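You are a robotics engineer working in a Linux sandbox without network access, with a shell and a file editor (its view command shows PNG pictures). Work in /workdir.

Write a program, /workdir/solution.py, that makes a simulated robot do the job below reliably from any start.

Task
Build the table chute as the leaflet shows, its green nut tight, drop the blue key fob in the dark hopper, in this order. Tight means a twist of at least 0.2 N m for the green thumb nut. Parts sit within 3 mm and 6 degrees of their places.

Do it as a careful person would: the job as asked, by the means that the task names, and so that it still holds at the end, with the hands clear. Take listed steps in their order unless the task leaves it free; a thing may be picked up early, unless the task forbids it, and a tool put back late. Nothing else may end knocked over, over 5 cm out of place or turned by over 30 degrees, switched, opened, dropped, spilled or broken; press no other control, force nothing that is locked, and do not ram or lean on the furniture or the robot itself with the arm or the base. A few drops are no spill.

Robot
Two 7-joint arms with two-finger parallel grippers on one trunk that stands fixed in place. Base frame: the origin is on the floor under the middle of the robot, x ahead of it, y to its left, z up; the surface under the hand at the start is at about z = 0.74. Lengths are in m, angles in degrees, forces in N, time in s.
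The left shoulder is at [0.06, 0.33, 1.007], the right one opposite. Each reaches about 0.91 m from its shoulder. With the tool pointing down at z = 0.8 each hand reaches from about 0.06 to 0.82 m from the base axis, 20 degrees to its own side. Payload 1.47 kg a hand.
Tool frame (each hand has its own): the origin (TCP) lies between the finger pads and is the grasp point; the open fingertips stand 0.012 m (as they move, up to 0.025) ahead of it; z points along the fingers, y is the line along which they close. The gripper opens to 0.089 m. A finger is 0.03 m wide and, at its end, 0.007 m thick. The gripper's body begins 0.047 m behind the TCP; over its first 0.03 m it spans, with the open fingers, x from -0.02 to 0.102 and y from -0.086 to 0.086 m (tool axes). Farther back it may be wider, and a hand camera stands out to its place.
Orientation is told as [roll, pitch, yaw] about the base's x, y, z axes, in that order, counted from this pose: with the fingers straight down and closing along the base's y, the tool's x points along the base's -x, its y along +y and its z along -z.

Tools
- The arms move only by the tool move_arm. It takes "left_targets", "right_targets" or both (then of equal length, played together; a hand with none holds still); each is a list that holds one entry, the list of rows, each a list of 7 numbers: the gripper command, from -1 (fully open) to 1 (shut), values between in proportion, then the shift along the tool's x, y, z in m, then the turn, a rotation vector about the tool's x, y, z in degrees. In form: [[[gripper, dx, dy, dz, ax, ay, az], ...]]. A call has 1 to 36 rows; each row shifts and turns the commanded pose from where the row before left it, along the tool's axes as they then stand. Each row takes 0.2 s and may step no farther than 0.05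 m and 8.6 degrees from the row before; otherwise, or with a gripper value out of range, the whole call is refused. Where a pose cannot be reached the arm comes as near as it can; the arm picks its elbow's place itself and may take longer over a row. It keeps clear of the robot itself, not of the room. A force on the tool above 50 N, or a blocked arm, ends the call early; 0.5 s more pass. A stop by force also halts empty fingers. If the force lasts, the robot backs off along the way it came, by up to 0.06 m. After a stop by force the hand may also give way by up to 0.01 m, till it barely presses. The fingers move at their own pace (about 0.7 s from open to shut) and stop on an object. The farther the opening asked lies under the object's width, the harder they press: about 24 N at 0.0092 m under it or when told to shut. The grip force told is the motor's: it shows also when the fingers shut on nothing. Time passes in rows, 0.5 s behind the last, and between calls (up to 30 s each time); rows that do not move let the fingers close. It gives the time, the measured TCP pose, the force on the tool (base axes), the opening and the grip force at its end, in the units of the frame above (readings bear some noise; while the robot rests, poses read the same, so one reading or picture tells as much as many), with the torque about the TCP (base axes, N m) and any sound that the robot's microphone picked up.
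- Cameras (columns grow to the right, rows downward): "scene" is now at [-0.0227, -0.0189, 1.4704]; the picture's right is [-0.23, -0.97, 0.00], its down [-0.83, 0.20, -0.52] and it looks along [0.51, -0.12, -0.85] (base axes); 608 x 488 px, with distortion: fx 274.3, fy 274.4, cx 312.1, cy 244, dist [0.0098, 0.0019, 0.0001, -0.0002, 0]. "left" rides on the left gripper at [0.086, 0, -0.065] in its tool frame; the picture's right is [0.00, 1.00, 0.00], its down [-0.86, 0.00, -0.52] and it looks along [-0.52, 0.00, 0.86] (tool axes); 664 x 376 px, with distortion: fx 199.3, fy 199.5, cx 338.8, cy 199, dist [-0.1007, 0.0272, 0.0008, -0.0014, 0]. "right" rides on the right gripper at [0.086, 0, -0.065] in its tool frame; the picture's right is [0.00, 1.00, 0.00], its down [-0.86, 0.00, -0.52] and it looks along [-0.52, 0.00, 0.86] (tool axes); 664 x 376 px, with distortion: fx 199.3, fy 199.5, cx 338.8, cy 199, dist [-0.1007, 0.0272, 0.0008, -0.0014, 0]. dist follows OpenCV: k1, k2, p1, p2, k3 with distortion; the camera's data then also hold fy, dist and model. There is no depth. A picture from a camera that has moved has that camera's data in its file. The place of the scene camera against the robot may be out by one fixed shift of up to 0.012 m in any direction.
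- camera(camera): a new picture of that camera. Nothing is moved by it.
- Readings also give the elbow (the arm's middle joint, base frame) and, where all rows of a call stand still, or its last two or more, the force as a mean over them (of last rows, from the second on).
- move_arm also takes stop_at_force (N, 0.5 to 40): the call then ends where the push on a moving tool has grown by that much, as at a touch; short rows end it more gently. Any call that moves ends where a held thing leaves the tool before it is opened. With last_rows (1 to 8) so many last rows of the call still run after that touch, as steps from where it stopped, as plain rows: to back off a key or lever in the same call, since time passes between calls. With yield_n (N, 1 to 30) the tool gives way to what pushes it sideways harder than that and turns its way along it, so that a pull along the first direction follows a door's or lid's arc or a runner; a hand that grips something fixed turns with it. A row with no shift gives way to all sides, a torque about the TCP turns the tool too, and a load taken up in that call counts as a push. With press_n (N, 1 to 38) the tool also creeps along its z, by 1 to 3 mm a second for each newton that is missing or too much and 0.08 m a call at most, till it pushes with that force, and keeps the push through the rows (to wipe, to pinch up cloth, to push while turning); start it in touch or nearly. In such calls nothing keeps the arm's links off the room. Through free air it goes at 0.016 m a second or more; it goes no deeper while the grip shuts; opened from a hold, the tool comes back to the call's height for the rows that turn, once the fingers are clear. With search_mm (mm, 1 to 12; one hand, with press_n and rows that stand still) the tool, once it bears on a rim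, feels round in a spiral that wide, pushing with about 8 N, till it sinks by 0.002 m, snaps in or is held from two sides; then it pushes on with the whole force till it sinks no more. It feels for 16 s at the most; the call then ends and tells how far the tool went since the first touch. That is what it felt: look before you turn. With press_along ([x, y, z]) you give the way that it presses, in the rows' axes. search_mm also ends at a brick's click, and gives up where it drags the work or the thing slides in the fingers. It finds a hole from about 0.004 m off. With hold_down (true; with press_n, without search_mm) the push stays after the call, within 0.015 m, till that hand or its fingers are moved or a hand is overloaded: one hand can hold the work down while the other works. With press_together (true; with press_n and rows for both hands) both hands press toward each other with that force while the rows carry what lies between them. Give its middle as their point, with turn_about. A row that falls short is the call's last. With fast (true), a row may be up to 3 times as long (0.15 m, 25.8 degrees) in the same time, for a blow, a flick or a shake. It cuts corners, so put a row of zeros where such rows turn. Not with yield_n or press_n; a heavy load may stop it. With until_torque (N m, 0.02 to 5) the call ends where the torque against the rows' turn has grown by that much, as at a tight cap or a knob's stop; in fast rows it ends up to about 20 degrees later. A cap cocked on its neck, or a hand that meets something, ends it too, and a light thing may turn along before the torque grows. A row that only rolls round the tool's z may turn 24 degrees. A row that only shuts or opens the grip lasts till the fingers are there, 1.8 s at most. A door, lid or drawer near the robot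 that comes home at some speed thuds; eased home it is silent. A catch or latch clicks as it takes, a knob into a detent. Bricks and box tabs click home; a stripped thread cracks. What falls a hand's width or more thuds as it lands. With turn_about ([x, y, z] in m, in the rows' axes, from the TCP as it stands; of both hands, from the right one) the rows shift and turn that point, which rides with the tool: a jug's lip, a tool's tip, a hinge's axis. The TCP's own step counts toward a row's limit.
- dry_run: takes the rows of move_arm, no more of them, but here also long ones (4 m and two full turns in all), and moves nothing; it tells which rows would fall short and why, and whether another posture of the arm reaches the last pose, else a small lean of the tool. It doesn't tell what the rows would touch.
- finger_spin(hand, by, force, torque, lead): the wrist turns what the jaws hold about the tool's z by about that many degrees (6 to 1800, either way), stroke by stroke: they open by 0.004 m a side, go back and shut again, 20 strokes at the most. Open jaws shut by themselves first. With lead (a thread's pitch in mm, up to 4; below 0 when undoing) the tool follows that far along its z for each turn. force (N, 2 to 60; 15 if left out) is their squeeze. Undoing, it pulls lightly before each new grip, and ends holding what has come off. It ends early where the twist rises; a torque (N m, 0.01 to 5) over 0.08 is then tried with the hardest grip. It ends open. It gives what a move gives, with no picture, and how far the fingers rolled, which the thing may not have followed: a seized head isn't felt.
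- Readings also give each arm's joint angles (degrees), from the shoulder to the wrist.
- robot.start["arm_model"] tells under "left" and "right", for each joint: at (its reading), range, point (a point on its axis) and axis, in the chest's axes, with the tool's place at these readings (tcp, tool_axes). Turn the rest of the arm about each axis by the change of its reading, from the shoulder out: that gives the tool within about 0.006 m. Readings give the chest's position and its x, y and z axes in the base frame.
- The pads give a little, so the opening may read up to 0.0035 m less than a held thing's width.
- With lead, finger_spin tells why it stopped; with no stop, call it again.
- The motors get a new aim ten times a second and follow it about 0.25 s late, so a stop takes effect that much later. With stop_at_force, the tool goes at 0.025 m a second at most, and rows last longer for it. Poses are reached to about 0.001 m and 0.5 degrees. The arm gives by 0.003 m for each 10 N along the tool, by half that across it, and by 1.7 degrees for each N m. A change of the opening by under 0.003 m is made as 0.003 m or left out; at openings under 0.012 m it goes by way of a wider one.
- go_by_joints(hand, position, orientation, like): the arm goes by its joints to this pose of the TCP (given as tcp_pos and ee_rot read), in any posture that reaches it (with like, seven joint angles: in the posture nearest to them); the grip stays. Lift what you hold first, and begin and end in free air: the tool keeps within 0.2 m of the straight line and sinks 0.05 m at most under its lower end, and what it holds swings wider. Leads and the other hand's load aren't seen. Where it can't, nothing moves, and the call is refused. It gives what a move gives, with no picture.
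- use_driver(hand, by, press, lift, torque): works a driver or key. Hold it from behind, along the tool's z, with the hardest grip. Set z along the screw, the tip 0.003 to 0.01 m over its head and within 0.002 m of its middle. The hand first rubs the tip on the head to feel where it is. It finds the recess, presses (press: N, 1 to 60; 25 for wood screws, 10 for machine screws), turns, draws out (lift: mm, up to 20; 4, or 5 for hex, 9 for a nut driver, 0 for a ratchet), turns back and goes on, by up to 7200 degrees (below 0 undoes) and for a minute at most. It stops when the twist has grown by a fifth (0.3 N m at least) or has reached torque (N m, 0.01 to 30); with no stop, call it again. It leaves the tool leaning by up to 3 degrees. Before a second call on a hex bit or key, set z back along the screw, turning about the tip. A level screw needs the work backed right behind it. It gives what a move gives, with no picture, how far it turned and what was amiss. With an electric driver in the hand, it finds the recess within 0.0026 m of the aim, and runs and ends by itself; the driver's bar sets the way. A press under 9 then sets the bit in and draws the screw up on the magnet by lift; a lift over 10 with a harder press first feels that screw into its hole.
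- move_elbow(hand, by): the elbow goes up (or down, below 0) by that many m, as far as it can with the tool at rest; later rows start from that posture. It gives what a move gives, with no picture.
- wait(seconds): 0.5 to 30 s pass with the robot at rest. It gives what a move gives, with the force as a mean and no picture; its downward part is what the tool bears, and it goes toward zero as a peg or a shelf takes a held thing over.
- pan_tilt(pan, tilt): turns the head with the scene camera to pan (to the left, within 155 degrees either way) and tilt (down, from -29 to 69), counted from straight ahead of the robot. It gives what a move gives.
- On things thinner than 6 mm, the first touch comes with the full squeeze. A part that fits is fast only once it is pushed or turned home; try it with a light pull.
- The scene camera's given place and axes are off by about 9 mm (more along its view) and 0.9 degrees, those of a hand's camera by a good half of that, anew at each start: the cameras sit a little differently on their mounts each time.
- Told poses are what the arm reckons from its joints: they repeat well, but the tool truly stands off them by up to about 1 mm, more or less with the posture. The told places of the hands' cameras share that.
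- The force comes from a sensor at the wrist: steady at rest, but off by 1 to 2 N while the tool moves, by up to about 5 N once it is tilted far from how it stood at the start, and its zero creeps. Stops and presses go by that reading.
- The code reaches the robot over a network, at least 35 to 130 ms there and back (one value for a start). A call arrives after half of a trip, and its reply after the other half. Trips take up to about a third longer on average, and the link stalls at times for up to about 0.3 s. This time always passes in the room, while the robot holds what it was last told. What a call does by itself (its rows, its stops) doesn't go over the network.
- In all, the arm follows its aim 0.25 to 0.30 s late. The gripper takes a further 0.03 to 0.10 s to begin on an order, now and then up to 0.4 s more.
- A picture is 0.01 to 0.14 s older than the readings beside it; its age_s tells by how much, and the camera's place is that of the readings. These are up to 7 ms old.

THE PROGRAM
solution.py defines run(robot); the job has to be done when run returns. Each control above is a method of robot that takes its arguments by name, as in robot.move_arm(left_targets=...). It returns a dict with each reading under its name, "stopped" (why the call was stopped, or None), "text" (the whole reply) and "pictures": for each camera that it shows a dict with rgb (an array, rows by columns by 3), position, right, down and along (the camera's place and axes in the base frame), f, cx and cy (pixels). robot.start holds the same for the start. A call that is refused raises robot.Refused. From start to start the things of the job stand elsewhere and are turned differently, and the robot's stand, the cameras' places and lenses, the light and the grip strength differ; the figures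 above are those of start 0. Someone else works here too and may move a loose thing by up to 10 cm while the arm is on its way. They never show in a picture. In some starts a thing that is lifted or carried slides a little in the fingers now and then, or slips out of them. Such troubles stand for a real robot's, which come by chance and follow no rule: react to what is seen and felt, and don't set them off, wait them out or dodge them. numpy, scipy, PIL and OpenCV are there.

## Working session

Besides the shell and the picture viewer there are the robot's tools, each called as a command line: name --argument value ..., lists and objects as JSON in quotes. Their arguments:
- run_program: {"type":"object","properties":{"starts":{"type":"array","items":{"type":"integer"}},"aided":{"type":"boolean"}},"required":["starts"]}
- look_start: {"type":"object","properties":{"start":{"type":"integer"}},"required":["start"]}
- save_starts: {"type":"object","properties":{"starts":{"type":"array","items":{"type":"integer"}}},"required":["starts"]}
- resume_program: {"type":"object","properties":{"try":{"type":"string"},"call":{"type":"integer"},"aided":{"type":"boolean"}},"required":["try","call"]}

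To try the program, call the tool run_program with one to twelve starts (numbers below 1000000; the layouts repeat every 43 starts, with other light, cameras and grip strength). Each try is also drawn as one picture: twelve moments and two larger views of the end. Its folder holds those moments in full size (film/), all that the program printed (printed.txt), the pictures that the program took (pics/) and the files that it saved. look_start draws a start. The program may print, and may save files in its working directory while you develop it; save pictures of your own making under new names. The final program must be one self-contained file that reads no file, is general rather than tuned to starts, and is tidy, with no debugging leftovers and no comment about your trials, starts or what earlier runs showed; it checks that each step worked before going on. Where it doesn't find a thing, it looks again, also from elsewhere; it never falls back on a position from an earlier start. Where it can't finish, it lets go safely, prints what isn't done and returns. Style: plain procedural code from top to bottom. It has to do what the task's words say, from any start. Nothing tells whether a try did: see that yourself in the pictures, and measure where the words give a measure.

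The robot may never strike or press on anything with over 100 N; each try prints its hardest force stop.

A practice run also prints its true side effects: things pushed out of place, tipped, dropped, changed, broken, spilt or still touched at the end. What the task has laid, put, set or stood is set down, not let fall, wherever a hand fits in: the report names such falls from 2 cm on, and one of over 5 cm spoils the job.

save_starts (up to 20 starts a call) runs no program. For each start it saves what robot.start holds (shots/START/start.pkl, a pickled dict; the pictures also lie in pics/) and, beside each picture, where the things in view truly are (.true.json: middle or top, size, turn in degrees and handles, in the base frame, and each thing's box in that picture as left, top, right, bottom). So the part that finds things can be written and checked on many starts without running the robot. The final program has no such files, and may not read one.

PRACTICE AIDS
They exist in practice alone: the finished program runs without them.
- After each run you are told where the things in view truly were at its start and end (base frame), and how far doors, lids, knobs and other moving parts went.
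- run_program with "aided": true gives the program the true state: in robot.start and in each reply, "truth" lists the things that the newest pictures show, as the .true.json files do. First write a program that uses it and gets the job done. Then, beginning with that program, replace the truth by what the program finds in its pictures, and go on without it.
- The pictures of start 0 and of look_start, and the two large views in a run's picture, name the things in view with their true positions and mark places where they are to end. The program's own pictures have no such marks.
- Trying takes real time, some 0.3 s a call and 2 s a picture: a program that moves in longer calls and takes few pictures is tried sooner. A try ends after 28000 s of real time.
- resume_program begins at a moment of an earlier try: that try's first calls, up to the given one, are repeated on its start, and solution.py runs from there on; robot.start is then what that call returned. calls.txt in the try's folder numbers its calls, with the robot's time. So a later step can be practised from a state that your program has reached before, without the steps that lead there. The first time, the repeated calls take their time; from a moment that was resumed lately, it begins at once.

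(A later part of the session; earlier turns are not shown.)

```bash
cd /workdir; for s in 1044 1043 1042 1053; do echo == $s; grep -E "INJECTED|dig_out|lay_aside|= move_away|= next_move|= search_for|= put|= shove|#MOVED|= take (lost|again)|left the|Traceback" runs/039_start$s/dev.txt | sed -E 's/ +/ /g' | cut -c1-140 | awk -v s=$s '{print}' | (if [ $s = 1042 -o $s = 1053 ]; then grep -v -E "= put home|= next_move <[a-z ]+ (left|right) c[0-9]\." ; else grep -v -E "= put home"; fi) ; done
```

```text
== 1044
 69 150.5 #MOVED green thumb nut [0.647, -0.036, 0.758] 14.0 -> [0.647, -0.038, 0.755] 15.0 0
 70 155.5 = put again 
 70 155.5 INJECTED [ 6. 131. 8.] y-120
 70 155.5 = next_move <short pillar right c1.4 w20 tilt 0/0 cam 162/90 open 40/40> cpu5
 76 167.7 = take again 
 76 167.7 = next_move <short pillar right c1.4 w20 tilt 0/0 cam -9/-90 open 40/40> cpu4
 98 207.5 = next_move <medium pillar left c4.3 w20 tilt 40/40 cam -1/-0 open 40/40> cpu2
 122 250.3 = next_move <tall pillar left c1.2 w20 tilt 20/20 cam -4/-0 open 40/40> cpu1
 128 259.8 = take again 
 128 259.8 = next_move <tall pillar left c1.0 w20 tilt 10/10 cam 169/180 open 40/40> cpu1
 133 269.6 = take again 
 133 269.6 = next_move <tall pillar left c1.2 w20 tilt 20/20 cam -2/-0 open 40/40> cpu1
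 159 311.7 = next_move <low section left c0.4 w56 tilt 10/10 cam -121/-90 open 76/76> cpu1
 184 353.4 = next_move <medium section left c0.3 w56 tilt 0/0 cam -73/-90 open 76/76> cpu1
 198 373.8 .go_by_joints l dt1.5 dq52 off21 [ 641.5 163.2 1002.5] F [ 1.6 0.8 -2.1] w0.0 stopped: the held thing left the tool {'heard': 'th
 199 376.3 = put lost 
 209 389.0 = search_for True cpu9
 209 389.0 = next_move <medium section left c13.1 w65 tilt 30/60 cam -116/-135 open 85/85> TABLE [464.8 194.4 740. ] cpu6
 237 448.3 = put again cpu2
 237 448.3 = next_move <medium section left c0.3 w56 tilt 0/0 cam -45/-90 open 76/76> cpu1
 262 489.7 = next_move <high section left c0.3 w56 tilt 0/0 cam 179/-90 open 76/76> 
 294 539.4 = next_move <hopper right c3.9 w32 tilt 30/30 cam 7/-0 open 52/52> 
 359 642.1 = search_for True cpu7
 359 642.1 = next_move None cpu58
 359 642.1 dig_out nut
 359 642.1 lay_aside hopper
 359 642.1 = move_away <hopper left c9.6 w32 tilt 20/20 cam -0/135 open 52/52> TABLE [514.7 294.5 740. ] cpu7
 380 711.5 = put again 
 380 711.5 = move_away None 
 380 711.5 = lay_aside True cpu8
 380 711.5 lay_aside nut
 380 711.5 = move_away None cpu45
 380 711.5 = lay_aside False cpu45
 380 711.5 lay_aside high section
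 380 711.5 = move_away <high section left c3.5 w56 tilt 0/0 cam 90/-0 open 76/76> TABLE [613.2 194.4 740. ] cpu10
 407 785.1 = put again cpu3
 407 785.1 = move_away None 
 407 785.1 = lay_aside True cpu13
 407 785.1 lay_aside nut
 407 785.1 = move_away None cpu48
 407 785.1 = lay_aside False cpu48
 407 785.1 lay_aside medium section
 407 785.1 = move_away <medium section left c3.5 w56 tilt 0/0 cam -90/135 open 76/76> TABLE [629.9 414.4 740. ] cpu8
 421 836.9 .go_by_joints l dt3.5 dq186 off42 [ 647.7 320.8 1031.5] F [-0.5 -2.4 0.2] w0.0 stopped: the held thing left the tool {'heard': 't
 422 841.2 = put lost 
 431 852.1 = search_for True cpu16
 431 852.1 = move_away None 
 431 852.1 = lay_aside True cpu24
 431 852.1 lay_aside nut
 431 852.1 = move_away None cpu47
 431 852.1 = lay_aside False cpu47
 431 852.1 lay_aside low section
 431 852.1 = move_away <low section left c3.9 w56 tilt 10/10 cam 90/-0 open 76/76> TABLE [464.8 34.4 740. ] cpu6
 454 922.7 = put again cpu1
 454 922.7 = move_away None 
 454 922.7 = lay_aside True cpu8
 454 922.7 lay_aside nut
 454 922.7 = move_away <SHOVE nut left c5.4 tilt 45 by [20. 0. 0.]> cpu31
 460 963.9 #MOVED green thumb nut [0.647, -0.038, 0.755] 15.0 -> [0.664, -0.039, 0.755] 15.0 0
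 461 970.6 = shove lost 
 476 995.8 = search_for True cpu5
 476 995.8 = move_away <SHOVE nut right c4.6 tilt 0 by [ 52. -30. 0.]> cpu37
 481 1039.0 = shove lost 
 495 1064.3 = search_for True 
 495 1064.3 = move_away <SHOVE nut right c2.4 tilt 25 by [60. 0. 0.]> cpu36
 501 1105.2 #MOVED green thumb nut [0.665, -0.039, 0.755] 15.0 -> [0.721, -0.039, 0.757] 22.0 39
 502 1108.5 #MOVED green thumb nut [0.721, -0.039, 0.757] 22.0 -> [0.704, -0.038, 0.755] 17.0 0
 502 1114.7 = shove lost 
 514 1136.2 = search_for True cpu4
 514 1136.2 = move_away <nut right c10.7 w27 tilt 10/10 cam -105/-15 open 47/47> TABLE [464.7 -65.6 740. ] cpu20
 535 1192.1 = put again 
 535 1192.1 = move_away None 
 535 1192.1 = lay_aside True cpu134
 550 1215.9 = dig_out True cpu329
 550 1215.9 = next_move <low section right c0.3 w56 tilt 0/0 cam 180/-90 open 76/76> 
 574 1262.1 = next_move <medium section left c8.5 w56 tilt 20/70 cam -108/90 open 76/76> TABLE [449.8 194.4 740. ] cpu4
 597 1308.2 = put again cpu1
 597 1308.2 = next_move <medium section left c0.5 w56 tilt 0/0 cam -90/-90 open 76/76> 
 622 1350.0 = next_move <high section left c0.3 w56 tilt 0/0 cam -0/90 open 76/76> 
 646 1391.0 = next_move <hopper left c2.5 w32 tilt 20/20 cam 135/-0 open 52/52> 
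 669 1428.5 = next_move <nut left c7.7 w27 tilt 20/20 cam -45/-15 open 47/47> cpu11
 862 1765.9 = next_move <guard right c5.1 w58 tilt 32/50 cam 142/90 open 78/78> cpu3
 883 1803.7 #MOVED orange dish guard [0.64, -0.247, 0.794] -180.0 -> [0.64, -0.244, 0.793] -180.0 3
 885 1808.7 = next_move <sign right c4.0 w60 tilt 20/20 cam 3/180 open 80/80> cpu4
 915 1859.1 = next_move <fob left c2.3 w6 tilt 10/10 cam -87/-0 open 26/26> cpu2
 926 1881.3 #MOVED print board [0.493, -0.281, 0.751] -88.0 -> [0.502, -0.281, 0.751] -80.0 0
 937 1897.5 #MOVED blue key fob [0.64, 0.061, 0.983] 0.0 -> [0.629, -0.182, 0.762] -62.0 90
== 1043
 110 248.7 = put again 
 110 248.7 INJECTED [ -0. 128. 8.] y-165
 110 248.7 = next_move <short pillar left c10.7 w20 tilt 0/0 cam 10/0 open 40/40> TABLE [281.9 -25.6 749.9] cpu21
 134 310.0 = put again 
 134 310.0 = next_move <short pillar left c5.2 w20 tilt 60/30 cam 180/-0 open 40/40> cpu5
 158 354.8 = next_move <medium pillar left c0.3 w20 tilt 0/0 cam -88/90 open 40/40> 
 184 399.7 = next_move <tall pillar left c0.6 w20 tilt 0/0 cam 92/180 open 40/40> cpu2
 209 444.2 = next_move <low section left c0.3 w56 tilt 0/0 cam 95/90 open 76/76> 
 234 489.6 = next_move <medium section left c0.6 w56 tilt 0/0 cam -64/-90 open 76/76> 
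 259 531.5 = next_move <high section left c0.4 w56 tilt 0/0 cam 108/-90 open 76/76> 
 287 576.9 = next_move <hopper right c2.9 w32 tilt 20/20 cam -99/-0 open 52/52> 
 346 669.8 = search_for True cpu5
 346 669.8 = next_move None cpu44
 346 669.8 dig_out nut
 346 669.8 lay_aside hopper
 346 669.8 = move_away <hopper left c7.0 w32 tilt 0/0 cam -0/45 open 52/52> TABLE [340.6 354.5 740. ] cpu3
 367 732.3 = put again 
 367 732.3 = move_away None 
 367 732.3 = lay_aside True cpu4
 367 732.3 lay_aside nut
 367 732.3 = move_away None cpu33
 367 732.3 = lay_aside False cpu33
 367 732.3 lay_aside high section
 367 732.3 = move_away <high section left c3.6 w56 tilt 0/0 cam -90/90 open 76/76> TABLE [645. 55.6 740. ] cpu10
 390 802.6 = put again cpu1
 390 802.6 = move_away None 
 390 802.6 = lay_aside True cpu12
 390 802.6 lay_aside nut
 390 802.6 = move_away None cpu34
 390 802.6 = lay_aside False cpu34
 390 802.6 lay_aside medium section
 390 802.6 = move_away <medium section left c3.6 w56 tilt 0/0 cam 90/180 open 76/76> TABLE [314.9 -25.6 740. ] cpu5
 412 869.8 = put again cpu1
 412 869.8 = move_away None 
 412 869.8 = lay_aside True cpu7
 412 869.8 lay_aside nut
 412 869.8 = move_away None cpu34
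 412 869.8 = lay_aside False cpu34
 412 869.8 lay_aside low section
 412 869.8 = move_away <low section left c3.5 w56 tilt 0/0 cam 90/135 open 76/76> TABLE [480.3 274.2 740. ] cpu5
 434 937.8 = put again cpu1
 434 937.8 = move_away None 
 434 937.8 = lay_aside True cpu6
 434 937.8 lay_aside nut
 434 937.8 = move_away <nut left c11.3 w27 tilt 7/10 cam -96/-90 open 47/47> TABLE [629.9 -46. 740. ] cpu6
 440 956.0 = take lost 
 452 971.5 = search_for True cpu4
 452 971.5 = move_away <nut right c13.4 w27 tilt 10/10 cam -90/45 open 47/47> TABLE [629.9 -46. 740. ] cpu7
 458 993.6 = take lost 
 472 1013.0 = search_for True cpu4
 472 1013.0 = move_away <nut left c15.6 w27 tilt 10/10 cam -90/45 open 47/47> TABLE [629.9 -46. 740. ] cpu10
 476 1032.3 = take lost 
 488 1049.4 = search_for True cpu4
 488 1049.4 = move_away <nut right c15.9 w27 tilt 10/10 cam -90/45 open 47/47> TABLE [629.9 -46. 740. ] cpu10
 495 1076.5 = take lost 
 509 1096.2 = search_for True cpu5
 509 1096.2 = move_away <nut left c19.8 w27 tilt 10/10 cam -90/45 open 47/47> TABLE [629.9 -46. 740. ] cpu11
 513 1116.8 = take lost 
 525 1134.0 = search_for True cpu4
 525 1134.0 = move_away <nut right c19.4 w27 tilt 10/10 cam -90/45 open 47/47> TABLE [629.9 -46. 740. ] cpu11
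 531 1159.8 = take lost 
 545 1180.4 = search_for True cpu4
 545 1180.4 = move_away <nut left c22.4 w27 tilt 10/10 cam -90/45 open 47/47> TABLE [629.9 -46. 740. ] cpu11
 549 1200.2 = take lost 
 561 1217.2 = search_for True 
 561 1217.2 = move_away <nut right c21.9 w27 tilt 10/10 cam -90/45 open 47/47> TABLE [629.9 -46. 740. ] cpu11
 567 1238.9 = take lost 
 581 1257.6 = search_for True cpu4
 581 1257.6 = move_away <SHOVE nut right c6.0 tilt 25 by [-20. 0. 0.]> cpu26
 588 1303.5 #MOVED green thumb nut [0.49, 0.063, 0.755] -166.0 -> [0.481, 0.064, 0.755] -166.0 0
 589 1305.3 #MOVED green thumb nut [0.481, 0.064, 0.755] -166.0 -> [0.485, 0.064, 0.755] -166.0 0
 589 1310.1 = shove lost 
 603 1332.4 = search_for True 
 603 1332.4 = move_away <SHOVE nut right c7.3 tilt 25 by [-52. -30. 0.]> cpu41
 611 1382.0 #MOVED green thumb nut [0.485, 0.065, 0.755] -166.0 -> [0.473, 0.061, 0.755] -165.0 0
 612 1388.1 = shove lost 
 625 1407.1 = search_for True 
 625 1407.1 = move_away <SHOVE nut right c3.9 tilt 25 by [-52. -30. 0.]> cpu41
 633 1453.6 #MOVED green thumb nut [0.474, 0.061, 0.755] -165.0 -> [0.428, 0.037, 0.758] -163.0 17
 634 1456.8 #MOVED green thumb nut [0.428, 0.037, 0.758] -163.0 -> [0.43, 0.038, 0.755] -162.0 0
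 634 1458.0 = shove lost 
 645 1473.3 = search_for True cpu1
 645 1473.3 = move_away <nut left c12.0 w27 tilt 0/0 cam 105/60 open 34/47> TABLE [629.9 -46. 740. ] cpu6
 665 1510.1 = put again 
 665 1510.1 = move_away None 
 665 1510.1 = lay_aside True cpu225
 682 1533.3 = dig_out True cpu355
 682 1533.3 = next_move <low section left c0.3 w56 tilt 0/0 cam 135/90 open 76/76> cpu2
 707 1579.7 = next_move <medium section left c0.3 w56 tilt 0/0 cam -0/-90 open 76/76> cpu1
 730 1616.6 = next_move <high section left c0.3 w56 tilt 0/0 cam 90/-90 open 76/76> 
 755 1660.6 = next_move <hopper left c1.4 w32 tilt 0/0 cam 45/-0 open 52/52> 
 781 1702.2 = next_move <nut right c8.3 w27 tilt 20/20 cam 30/90 open 47/39> cpu8
 906 1960.5 = next_move <guard right c9.4 w58 tilt 30/50 cam -150/90 open 70/78> cpu6
 928 2006.7 = next_move <SHOVE dish right c0.1 tilt 0 by [-25.9 10.6 0. ]> cpu57
 935 2051.1 #MOVED clear dish [0.355, 0.133, 0.769] 179.0 -> [0.318, 0.143, 0.764] 176.0 0
 937 2060.0 = shove again 
 937 2060.0 = next_move <sign right c4.6 w60 tilt 20/20 cam -15/180 open 80/80> cpu4
 961 2118.5 #MOVED green sign [0.43, 0.101, 0.766] 95.0 -> [0.399, 0.099, 0.748] 69.0 78
 981 2153.8 = put lost cpu2
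 998 2179.8 = search_for True cpu7
 998 2179.8 = next_move <SHOVE sign right c2.2 tilt 25 by [-10. 17.3 0. ]> cpu80
1006 2224.8 #MOVED green sign [0.399, 0.099, 0.748] 69.0 -> [0.397, 0.107, 0.748] 53.0 83
1006 2224.8 #MOVED clear dish [0.318, 0.143, 0.764] 176.0 -> [0.315, 0.146, 0.764] 177.0 0
1007 2231.4 = shove lost 
1025 2259.6 = search_for True cpu6
1025 2259.6 = next_move <SHOVE sign left c4.6 tilt 25 by [ 0. 20. 0.]> cpu68
1033 2311.0 = shove lost 
1048 2333.6 = search_for True cpu6
1048 2333.6 = next_move None cpu47
1048 2333.6 dig_out sign
1048 2333.6 = dig_out False 
== 1042
 47 103.5 INJECTED [-121.9 -305.7 0. ] y-0
 212 390.5 .move_arm r 2 {'stop_at_force': 15} [ 576.6 -337.7 806.6] F [-0.5 0.4 -0.2] w0.0 row 2: the held thing left the tool 
 213 393.6 = take lost 
 223 409.9 = search_for True cpu22
 276 515.9 = search_for True cpu2
 386 792.5 #MOVED orange dish guard [0.44, -0.196, 0.793] 180.0 -> [0.439, -0.197, 0.797] 180.0 1
 387 793.5 #MOVED orange dish guard [0.439, -0.197, 0.797] 180.0 -> [0.44, -0.196, 0.793] -180.0 0
 433 882.5 #MOVED blue key fob [0.441, 0.114, 0.983] 90.0 -> [0.432, -0.09, 0.771] 61.0 143
 434 883.5 #MOVED blue key fob [0.432, -0.09, 0.771] 61.0 -> [0.431, -0.121, 0.756] 106.0 180
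== 1053
 221 409.0 = next_move <nut right c15.0 w27 tilt 10/10 cam 23/-165 open 47/47> TABLE [450.4 163.8 740. ] cpu27
 244 476.8 = put again cpu2
 429 825.4 #MOVED orange dish guard [0.64, -0.197, 0.795] -180.0 -> [0.64, -0.194, 0.793] -180.0 3
 471 925.5 #MOVED green sign [0.452, 0.007, 0.757] -38.0 -> [0.443, -0.004, 0.742] -39.0 90
 472 930.6 = put again cpu3
 479 947.7 = take lost 
 492 966.9 = search_for True cpu3
 536 1043.6 #MOVED blue key fob [0.642, 0.111, 0.983] 0.0 -> [0.604, -0.119, 0.756] 18.0 2
```

View /workdir/runs/039_start1043/film.png

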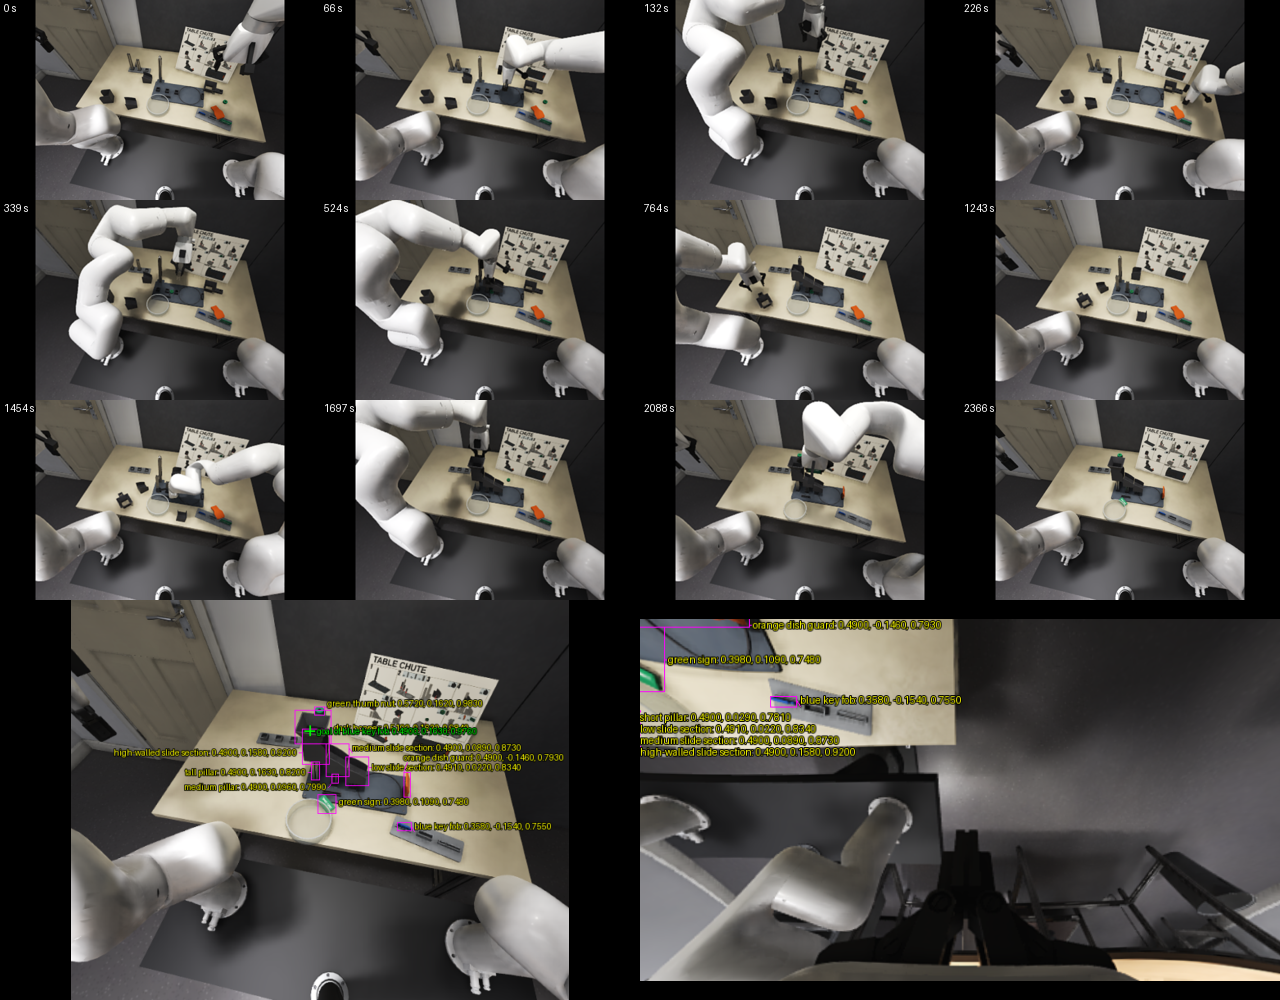

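```bash
cd /workdir && awk '$1>=434 && $1<=440' runs/039_start1043/dev.txt | sed -E 's/ +/ /g' | cut -c1-190; echo ...; awk '$1>=452 && $1<=458' runs/039_start1043/dev.txt | sed -E 's/ +/ /g' | cut -c1-190; echo ...; awk '$1>=937 && $1<=1008' runs/039_start1043/dev.txt | sed -E 's/ +/ /g' | grep -v -E "\.look|go_by_joints r dt[0-9.]+ dq[0-9]+ off[0-9]+ \[[^]]*\] F \[[^]]*\] w88" | cut -c1-210; awk '$1>=1020' runs/039_start1043/dev.txt | sed -E 's/ +/ /g' | grep -v -E "\.look|go_by_joints" | cut -c1-210
```

```text
 434 933.8 .move_arm l 3 {'stop_at_force': 8} [479.7 274.1 873.5] F [-0.1 -0.5 -0.3] w75.9 
 434 937.8 = put again cpu1
 434 937.8 = move_away None 
 434 937.8 = lay_aside True cpu6
 434 937.8 lay_aside nut
 434 937.8 = move_away <nut left c11.3 w27 tilt 7/10 cam -96/-90 open 47/47> TABLE [629.9 -46. 740. ] cpu6
 434 937.8 take <nut left c11.3 w27 tilt 7/10 cam -96/-90 open 47/47> TABLE [629.9 -46. 740. ]
 435 937.8 .move_arm l 1 [479.8 274.1 873.5] F [-0.3 -0.6 -0.3] w46.7 
 436 945.0 .move_arm l 6 [ 479.8 273.7 1073.6] F [-0.4 -0.5 0.1] w46.7 
 437 947.2 .go_by_joints l dt4.8 dq204 off7 [ 452. 73. 1054.1] F [-1. -0.5 0.1] w46.7 
 438 952.0 .move_arm l 5 [475.7 57.2 905.3] F [-1. -0.6 0.3] w46.7 
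 439 953.6 .move_arm l 2 {'stop_at_force': 6} [476.2 58.3 865.7] F [-0.8 -0.6 0.3] w46.7 
 440 956.0 .look left 
 440 956.0 = follow False sup 0.30 
 440 956.0 = take lost 
 440 956.0 search_for nut
...
 452 971.5 .look left 
 452 971.5 = follow True high section[-0.5 0.1 -0. 0. -0. -0.2] sup 0.64 
 452 971.5 = find_again True cpu3
 452 971.5 = search_near True true [490. 63. 755.] tilt 0 err [-0.6 0.1 -0.5] tilt 0 cpu4
 452 971.5 = search_for True cpu4
 452 971.5 = move_away <nut right c13.4 w27 tilt 10/10 cam -90/45 open 47/47> TABLE [629.9 -46. 740. ] cpu7
 452 971.5 take <nut right c13.4 w27 tilt 10/10 cam -90/45 open 47/47> TABLE [629.9 -46. 740. ]
 453 971.5 .move_arm l 3 [ 477.8 131.9 1040.2] F [-0.4 -0.9 -0.1] w88.3 
 454 983.5 .go_by_joints l dt2.1 dq65 off0 [ 269.6 550. 1130.1] F [-0.4 -0.8 0.1] w88.3 
 454 985.6 = park True 
 455 985.6 .move_arm r 1 [ 269.8 -549.7 1130.2] F [ 0. 0.1 -0.3] w47.1 
 456 987.4 .go_by_joints r dt3.0 dq70 off0 [490.4 44.8 896. ] F [-0.4 0.4 -0.1] w47.1 
 457 990.4 .move_arm r 2 {'stop_at_force': 6} [489.6 45.5 856.4] F [-0.3 0.5 -0.3] w47.1 
 458 993.6 .look right 
 458 993.6 = follow False sup 0.00 
 458 993.6 = take lost 
 458 993.6 search_for nut
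...
 937 2060.0 = follow False sup 0.37 
 937 2060.0 = shove again 
 937 2060.0 = next_move <sign right c4.6 w60 tilt 20/20 cam -15/180 open 80/80> cpu4
 937 2060.0 take <sign right c4.6 w60 tilt 20/20 cam -15/180 open 80/80>
 938 2060.0 .move_arm r 1 [320.7 145.9 873.8] F [ 0.4 0.4 -0.1] w79.6 
 939 2065.6 .move_arm r 6 [ 320.4 145.6 1074.3] F [0.8 0.6 0.2] w79.6 
 940 2067.7 .go_by_joints r dt2.6 dq57 off1 [ 359.5 -301. 898.4] F [0.8 0.2 0.4] w79.6 
 941 2070.3 .move_arm r 2 {'stop_at_force': 6} [ 359.3 -300.2 858.3] F [1. 0.5 0.1] w79.6 
 942 2072.7 = follow True sign[-0. 0.2 -0. -0. -0. 1.3] sup 0.62 
 943 2072.7 .move_arm r 3 {'stop_at_force': 5} [ 346.1 -296.4 820.7] F [ 0.7 0.1 -0.2] w79.6 
 944 2075.3 = follow True sign[-0.6 -0.9 -0. 0. 0. -3.2] sup 0.65 
 945 2075.3 .move_arm r 3 {'stop_at_force': 5} [ 331.7 -295.6 782.6] F [ 0.7 0.2 -0.1] w79.6 
 946 2078.6 .move_arm r 1 [ 332.2 -295.2 783.4] F [1.3 0.7 2.3] w60.0 
 947 2080.4 .move_arm r 2 {'stop_at_force': 15} [ 331.7 -295.2 823.7] F [ 0.7 0. -0.2] w60.0 
 948 2082.8 .move_arm r 1 [ 331.6 -295.2 823.5] F [ 0.6 0.6 -0.1] w60.0 
 948 2083.6 = take held 
 948 2083.6 put <sign right c4.6 w60 tilt 20/20 cam 90/180 open 80/80>
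 949 2083.6 .move_arm r 2 [ 331.8 -295.3 863.8] F [ 0.7 0.3 -0.2] w60.0 
 950 2084.8 .go_by_joints r dt3.4 dq132 off8 [ 395. 53.3 1064.7] F [ 0.7 0. -0.2] w60.0 
 951 2088.2 .move_arm r 7 [431.7 96.9 849. ] F [ 0.6 0.1 -0.2] w60.0 
 952 2091.0 .move_arm r 2 {'stop_at_force': 6} [432.2 96.7 808.9] F [ 0.9 0.3 -0.2] w60.0 
 953 2093.4 .move_arm r 1 [432.2 96.6 807.9] F [0.8 0.3 0. ] w60.0 
 954 2095.0 = has_slid False held[ 0.3 0.3 0. 0. -0. -0. ] 
 954 2095.0 = plate_offset [ 0.7 0.9 -0. ] y0 
 955 2095.0 .move_arm r 2 {'stop_at_force': 4} [433.3 96.8 802.4] F [ 0.6 0.3 -0.2] w60.0 
 956 2096.5 .move_arm r 9 {'stop_at_force': 4} [432.7 96.5 795.7] F [0.2 0.3 0.1] w60.0 row 4: touch 
 957 2097.8 .move_arm r 5 {'press_n': 7} [432.7 97.6 795.2] F [-3.5 -2. 7.4] w60.0 
 958 2099.5 #SLID green sign [ 2. 0.4 -2. ] gravity [ 0.4 -0. 0.9] tilt 0 9
 958 2099.5 .move_arm r 5 {'press_n': 12, 'search_mm': 4} [421.6 100.1 784.2] F [0.4 0.6 1.5] w60.0 row 5: it sank and bears again, or is held from two sides {'the right tool went since the first touch': [-0.01
 959 2115.9 .move_arm r 5 {'press_n': 14} [422. 101. 784.1] F [-2.6 -3.9 13.6] w60.0 
 959 2117.5 = feel_home True seated-aim [-10.4 5.3 -0.8] seated-global [-9.7 6.2 -0.8] 
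 960 2117.5 .move_arm r 2 [421.4 99.7 785.3] F [ 0.6 0.4 -0.3] w60.0 
 961 2118.5 #MOVED green sign [0.43, 0.101, 0.766] 95.0 -> [0.399, 0.099, 0.748] 69.0 78
 961 2118.5 .move_arm r 1 [421.4 99.7 785.3] F [ 0.6 0.6 -0.1] w80.0 
 962 2119.5 .move_arm r 3 {'stop_at_force': 8} [395.3 100. 860. ] F [ 0.6 0.3 -0.2] w80.0 
 963 2123.5 = sits_home False sup 0.25 
 964 2123.5 .move_arm r 1 [395.2 100. 860. ] F [ 0.6 0.4 -0.1] w88.8 
 965 2124.6 .move_arm r 6 [ 397. 97.9 1061.6] F [0.6 0.5 0.2] w88.8 
 967 2132.2 .move_arm r 3 [452.4 27.1 999.5] F [0.6 0.4 0.1] w88.8 
 968 2133.3 .move_arm r 2 {'stop_at_force': 6} [452.8 27.2 959.9] F [ 0.7 0.2 -0.2] w88.8 
 970 2135.7 .move_arm r 3 [ 453.4 27.3 1039.7] F [ 0.5 0.5 -0.3] w88.8 
 972 2139.5 .move_arm r 2 {'stop_at_force': 6} [ 511.8 99.9 1050.2] F [1. 0.7 0.1] w88.8 
 975 2144.4 .move_arm r 2 {'stop_at_force': 6} [ 438.4 166.1 1050. ] F [0.8 0.4 0.2] w88.8 
 977 2146.8 .move_arm r 2 [ 439. 165.9 1090.6] F [ 0.4 0.2 -0.4] w88.8 
 979 2150.4 .move_arm r 2 [372.3 98. 999.7] F [0.3 0.2 0. ] w88.8 
 980 2151.4 .move_arm r 2 {'stop_at_force': 6} [372.7 98.5 959.8] F [0.6 0.2 0.3] w88.8 
 981 2153.8 = sits_home False sup 0.23 
 981 2153.8 = put lost cpu2
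 981 2153.8 search_for sign
 982 2153.8 .move_arm r 3 [ 372.7 98.8 1039.6] F [ 0.9 0.2 -0.2] w88.8 
 983 2157.9 = park True 
 984 2157.9 .move_arm l 1 [ 270.3 549.9 1130.3] F [ 0.5 -0.4 -0.4] w88.8 
 985 2159.1 .go_by_joints l dt3.0 dq104 off1 [ 432.1 164.8 1049.4] F [ 0.6 -0.7 0. ] w88.8 
 987 2162.1 .go_by_joints l dt2.5 dq82 off9 [ 510.8 112.5 1090.1] F [ 0.3 -0.5 -0.2] w88.8 
 988 2164.6 .move_arm l 2 {'stop_at_force': 6} [ 510.4 112.5 1049.9] F [ 0.5 -0.6 -0.2] w88.8 
 990 2167.0 .move_arm l 2 [ 510.4 112.9 1090.2] F [ 0.3 -0.5 0.2] w88.8 
 991 2168.1 .go_by_joints l dt2.3 dq78 off1 [ 458.8 28.6 1040.2] F [ 0.4 -0.6 0. ] w88.8 
 992 2170.4 .move_arm l 2 [458.8 28.2 999.6] F [ 0.3 -0.5 -0.1] w88.8 
 993 2171.4 .move_arm l 2 {'stop_at_force': 6} [459. 28. 960.1] F [ 0.3 -0.5 0.3] w88.8 
 995 2173.8 .move_arm l 2 [ 458.6 28.5 1000.6] F [ 0. -0.8 0.1] w88.8 
 996 2175.0 .go_by_joints l dt2.5 dq86 off3 [ 376.2 74.1 1000.5] F [ 0.5 -0.8 0.3] w88.8 
 997 2177.5 .move_arm l 2 {'stop_at_force': 6} [375.7 74.2 960.2] F [ 0.4 -0.8 0.2] w88.8 
 998 2179.8 = follow True print board[-0.4 -0.4 -0. 0. 0. 0. ] sup 0.79 
 998 2179.8 = find_again True cpu6
 998 2179.8 = search_near True true [399. 99. 748.] tilt 78 err [-1. -0.6 1.4] tilt 68 cpu7
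 998 2179.8 = search_for True cpu7
 998 2179.8 = in_the_way dish cpu14
 998 2179.8 = next_move <SHOVE sign right c2.2 tilt 25 by [-10. 17.3 0. ]> cpu80
 998 2179.8 shove <SHOVE sign right c2.2 tilt 25 by [-10. 17.3 0. ]>
 999 2179.8 .move_arm l 3 [ 375.9 74.3 1040.9] F [ 0.5 -0.6 0.3] w88.8 
1000 2211.1 .go_by_joints l dt2.2 dq64 off1 [ 269.4 549.9 1130.6] F [ 0.6 -1. 0. ] w88.8 
1000 2213.3 = park True 
1001 2213.3 .move_arm r 1 [ 270.3 -549.7 1129.9] F [1.1 0.5 0.1] w0.0 
1002 2214.7 .go_by_joints r dt2.5 dq82 off1 [383.4 35.1 966.1] F [1.3 0.6 0.4] w0.0 
1003 2217.2 .move_arm r 3 [383.7 34.6 886.5] F [0.9 0.4 0.3] w0.0 
1004 2218.4 .move_arm r 2 {'stop_at_force': 6} [383.9 34.9 846.9] F [1.1 0.6 0. ] w0.0 
1005 2220.8 .move_arm r 4 {'stop_at_force': 4} [413.6 51.8 774.2] F [0.9 0.4 0.2] w0.0 
1006 2224.8 #MOVED green sign [0.399, 0.099, 0.748] 69.0 -> [0.397, 0.107, 0.748] 53.0 83
1006 2224.8 #MOVED clear dish [0.318, 0.143, 0.764] 176.0 -> [0.315, 0.146, 0.764] 177.0 0
1006 2224.8 .move_arm r 2 {'stop_at_force': 10} [400.9 74.1 774.7] F [0.9 0.5 0.2] w0.0 
1007 2226.6 .move_arm r 4 {'stop_at_force': 8} [384. 34.6 846.8] F [0.8 0.3 0. ] w0.0 
1007 2231.4 = shove lost 
1007 2231.4 search_for sign
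1008 2231.4 .move_arm r 4 [384.1 34.8 967.5] F [0.9 0.3 0.1] w0.0 
1021 2252.3 .move_arm l 2 {'stop_at_force': 6} [ 456.3 130.5 1050.1] F [ 0.6 -0.6 0.3] w88.8 
1024 2257.2 .move_arm l 2 {'stop_at_force': 6} [ 379.5 185.5 1050. ] F [ 0.6 -0.9 0.3] w88.8 
1025 2259.6 = follow True print board[ 0.2 -0. -0. 0. 0. 0.1] sup 0.76 
1025 2259.6 = find_again True cpu5
1025 2259.6 = search_near True true [397. 107. 748.] tilt 82 err [-0.8 -0.3 0.3] tilt 74 cpu6
1025 2259.6 = search_for True cpu6
1025 2259.6 = in_the_way dish cpu12
1025 2259.6 = next_move <SHOVE sign left c4.6 tilt 25 by [ 0. 20. 0.]> cpu68
1025 2259.6 shove <SHOVE sign left c4.6 tilt 25 by [ 0. 20. 0.]>
1026 2259.6 .move_arm l 1 [ 379.6 185.5 1050.2] F [ 0.5 -0.9 0.3] w0.0 
1027 2291.1 .move_arm l 3 [ 379.8 185.8 1130.4] F [ 0.7 -1. 0.3] w0.0 
1029 2296.4 .move_arm l 5 [396.7 10.6 882.2] F [ 0. -1.1 1.8] w0.0 
1030 2298.0 .move_arm l 2 {'stop_at_force': 6} [396.2 11. 842.6] F [-0.1 -0.9 1.3] w0.0 
1031 2300.4 .move_arm l 4 {'stop_at_force': 4} [396.1 44.5 769.7] F [-0.1 -0.9 1.4] w0.0 
1032 2304.4 .move_arm l 2 {'stop_at_force': 10} [396.2 69.7 769.7] F [ 0.1 -1.2 1.6] w0.0 
1033 2306.2 .move_arm l 4 {'stop_at_force': 8} [396.4 10.6 842.5] F [-0.2 -1.1 1.1] w0.0 
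1033 2311.0 = shove lost 
1033 2311.0 search_for sign
1034 2311.0 .move_arm l 1 [396.5 10.7 842.4] F [-0.1 -1.1 1.3] w88.8 
1035 2312.4 .move_arm l 3 [396.6 10.6 922.8] F [-0.4 -1.1 1. ] w88.8 
1037 2316.3 .move_arm l 2 {'stop_at_force': 6} [329.9 104.3 959.8] F [ 0.6 -0.9 0.5] w88.8 
1040 2321.3 .move_arm l 3 [ 413.1 59. 1029.9] F [ 0.9 -1. 0.3] w88.8 
1041 2322.5 .move_arm l 2 {'stop_at_force': 6} [413.1 59.3 990.2] F [ 0.4 -1.3 0.3] w88.8 
1043 2324.9 .move_arm l 3 [ 413.4 59.1 1070.8] F [ 0.6 -1.1 -0.3] w88.8 
1047 2331.1 .move_arm l 2 {'stop_at_force': 6} [ 385.5 195.9 1049.9] F [ 0.5 -0.9 0.3] w88.8 
1048 2333.6 = follow True print board[-0.1 -0. -0. 0. 0. -0.1] sup 0.76 
1048 2333.6 = find_again True cpu6
1048 2333.6 = search_near True true [398. 109. 748.] tilt 82 err [-1.1 -0.9 0.6] tilt 74 cpu6
1048 2333.6 = search_for True cpu6
1048 2333.6 = in_the_way dish cpu11
1048 2333.6 = next_move None cpu47
1048 2333.6 dig_out sign
1048 2333.6 = dig_out False 
1049 2365.5 = park True 
```

```bash
cd /workdir && python3 - <<'E'
import glob,re,collections,numpy as np
D=collections.defaultdict(list)
for f in sorted(glob.glob('runs/0[2-3][0-9]_*/dev.txt')):
    if int(f[5:8])<27: continue
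    name=None;last=None
    for l in open(f):
        m=re.search(r'  put <([a-z ]+) (left|right) ',l)
        if m: name=m[1];last=None
        m=re.search(r'= feel_home True seated-aim \[\s*(\S+)\s+(\S+)\s+(\S+?)\s*\]',l)
        if m: last=[float(x) for x in m.groups()]
        m=re.search(r'= put (\w+)',l)
        if m and last: D[name,m[1]].append((round(float(np.hypot(*last[:2])),1),last[0],last[1],f[5:18]))
for k,v in sorted(D.items()): print(k,len(v),'median',np.median([x[0] for x in v]),sorted(v)[::-1][:4])
E
```

```text
(None, 'again') 38 median 0.9 [(3.6, -0.6, 3.5, '037_start1042'), (2.1, 1.9, -1.0, '034_start1026'), (2.0, -1.7, 1.0, '032_start1011'), (1.9, 1.5, -1.1, '037_start1042')]
(None, 'home') 589 median 1.2 [(6.2, 5.5, 2.9, '032_start1018'), (6.2, 5.5, 2.9, '032_start1018'), (5.9, -0.2, 5.9, '034_start1022'), (5.7, -0.7, 5.7, '029_start1009')]
(None, 'lost') 28 median 1.05 [(11.7, -10.4, 5.3, '039_start1043'), (7.5, 7.4, 1.2, '037_start1045'), (3.6, -0.6, 3.5, '037_start1042'), (3.5, -0.8, -3.4, '032_start1013')]
```

```bash
cd /workdir && python3 - <<'E'
import glob,re,collections,numpy as np
D=collections.defaultdict(list)
for f in sorted(glob.glob('runs/0[2-3][0-9]_*/dev.txt')):
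    if int(f[5:8])<27: continue
    name=None;last=None
    for l in open(f):
        m=re.search(r'\d +put <([a-z ]+) (left|right) ',l)
        if m: name=m[1];last=None
        m=re.search(r'= feel_home True seated-aim \[\s*(\S+)\s+(\S+)\s+(\S+?)\s*\]',l)
        if m: last=[float(x) for x in m.groups()]
        m=re.search(r'= put (\w+)',l)
        if m and last: D[name,m[1]].append((round(float(np.hypot(*last[:2])),1),last[0],last[1],f[5:18]));last=None
for k,v in sorted(D.items()): print(k,len(v),'median',np.median([x[0] for x in v]),sorted(v)[::-1][:4])
E
grep -B8 -A6 "seated-aim \[ *7.4" runs/037_start1045/dev.txt | sed -E 's/ +/ /g' | cut -c1-170
```

```text
(None, 'home') 486 median 1.3 [(6.2, 5.5, 2.9, '032_start1018'), (5.9, -0.2, 5.9, '034_start1022'), (5.7, -0.7, 5.7, '029_start1009'), (5.3, 5.2, -1.2, '035_start1032')]
(None, 'lost') 3 median 7.5 [(11.7, -10.4, 5.3, '039_start1043'), (7.5, 7.4, 1.2, '037_start1045'), (3.5, -0.8, -3.4, '032_start1013')]
 362 745.8 .look right 
 362 745.8 = has_slid False held[ 0.3 -0.2 -0. 0. 0. -0. ] 
 362 745.8 = plate_offset [ 0.6 -0.1 -0. ] y0 
 363 745.8 .move_arm r 2 {'stop_at_force': 4} [429.5 -4.8 802.3] F [0.9 1.4 0.1] w60.0 
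 364 747.5 .move_arm r 9 {'stop_at_force': 4} [429.7 -4.4 796.6] F [0.5 1. 0.3] w60.0 row 4: touch 
 365 749.0 .move_arm r 5 {'press_n': 7} [430.3 -3.8 796.4] F [-0.3 -0.5 8.4] w60.0 
 366 750.5 .move_arm r 5 {'press_n': 12, 'search_mm': 4} [434.7 -5.4 785.3] F [0.5 0.8 1.1] w60.0 row 5: it sank and bears again, or is held from two sides {'the right to
 367 756.0 .move_arm r 5 {'press_n': 14} [436.3 -3.9 785. ] F [-2.2 -1.6 14.6] w60.0 
 367 757.6 = feel_home True seated-aim [7.4 1.2 0. ] seated-global [8. 1. 0.] 
 368 757.6 .move_arm r 2 [436. -5.7 786.3] F [ 0.5 1.3 -0.1] w60.0 
 369 758.6 .move_arm r 1 [436. -5.6 786.4] F [ 0.5 1.2 -0.1] w80.0 
 370 759.6 .move_arm r 3 {'stop_at_force': 8} [408.4 -5.3 861.8] F [ 0.5 1.4 -0.3] w80.0 
 371 763.5 .look right 
 371 763.5 = sits_home False sup 0.38 
 372 763.5 .move_arm r 1 [408.6 -5.4 861.9] F [ 0.6 1.2 -0.2] w88.8 
```

```bash
cd /workdir && python3 - <<'E'
import glob,re,collections,numpy as np
D=collections.defaultdict(list)
for f in sorted(glob.glob('runs/0[2-3][0-9]_*/dev.txt')):
    if int(f[5:8])<27: continue
    name=None;last=None
    for l in open(f):
        m=re.search(r' put .*?<([a-z ]+?) (left|right) c',l)
        if m: name=m[1];last=None
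        m=re.search(r'= feel_home True seated-aim \[\s*(\S+)\s+(\S+)\s+(\S+?)\s*\]',l)
        if m: last=[float(x) for x in m.groups()]
        m=re.search(r'= put (\w+)',l)
        if m and last: D[str(name),m[1]].append((round(float(np.hypot(*last[:2])),1),last[0],last[1],f[5:18]));last=None
for k,v in sorted(D.items()): print(k,len(v),'median',np.median([x[0] for x in v]),sorted(v)[::-1][:4])
E
grep -m3 " put " runs/037_start1045/dev.txt | cat -A | cut -c1-120
```

```text
('guard', 'home') 53 median 1.1 [(5.9, -0.2, 5.9, '034_start1022'), (5.7, -0.7, 5.7, '029_start1009'), (4.7, -0.2, -4.7, '029_start1000'), (4.3, 0.3, 4.3, '034_start1029')]
('guard', 'lost') 1 median 3.5 [(3.5, -0.8, -3.4, '032_start1013')]
('high section', 'home') 55 median 2.0 [(2.9, 2.4, -1.7, '034_start1025'), (2.9, 2.0, -2.1, '037_start1048'), (2.7, 2.3, -1.5, '032_start1019'), (2.7, 2.0, -1.8, '029_start1005')]
('hopper', 'home') 55 median 0.7 [(3.1, -3.1, 0.1, '035_start1030'), (2.8, 2.3, 1.6, '037_start1047'), (2.0, -1.7, 1.0, '032_start1011'), (1.9, -1.6, -1.0, '032_start1013')]
('low section', 'home') 55 median 1.6 [(3.8, 3.2, -2.1, '037_start1044'), (3.5, 1.0, -3.4, '037_start1048'), (2.9, 1.3, -2.6, '039_start1042'), (2.9, 1.1, -2.7, '035_start1034')]
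('medium pillar', 'home') 54 median 0.8 [(2.7, -0.0, -2.7, '032_start1013'), (1.7, 0.7, -1.5, '029_start1000'), (1.7, -1.4, -0.9, '029_start1001'), (1.6, 1.3, -0.9, '037_start1044')]
('medium section', 'home') 55 median 2.0 [(3.6, 1.5, -3.3, '037_start1048'), (3.1, 1.7, -2.6, '035_start1032'), (2.9, 1.6, -2.4, '037_start1047'), (2.8, 2.4, -1.5, '032_start1015')]
('short pillar', 'home') 54 median 0.7 [(4.1, 0.5, -4.1, '037_start1046'), (2.5, -0.1, -2.5, '032_start1013'), (1.9, 1.1, -1.5, '035_start1036'), (1.7, 1.7, -0.0, '029_start1004')]
('sign', 'home') 51 median 0.9 [(6.2, 5.5, 2.9, '032_start1018'), (2.8, 2.5, -1.2, '032_start1016'), (2.2, -2.1, 0.7, '032_start1011'), (2.0, 1.9, -0.7, '035_start1037')]
('sign', 'lost') 2 median 9.6 [(11.7, -10.4, 5.3, '039_start1043'), (7.5, 7.4, 1.2, '037_start1045')]
('tall pillar', 'home') 54 median 2.05 [(5.3, 5.2, -1.2, '035_start1032'), (3.6, 3.5, -0.8, '039_start1044'), (2.9, 2.7, -1.0, '035_start1031'), (2.8, 2.6, -1.0, '037_start1048')]
  58  123.7  put  <short pillar left c0.6 w20 tilt 10/10 cam -90/-180 open 40/40>$
  71  145.0  = put home  cpu1$
  83  166.3  put  <medium pillar left c0.3 w20 tilt 0/0 cam 0/-90 open 40/40>$
```

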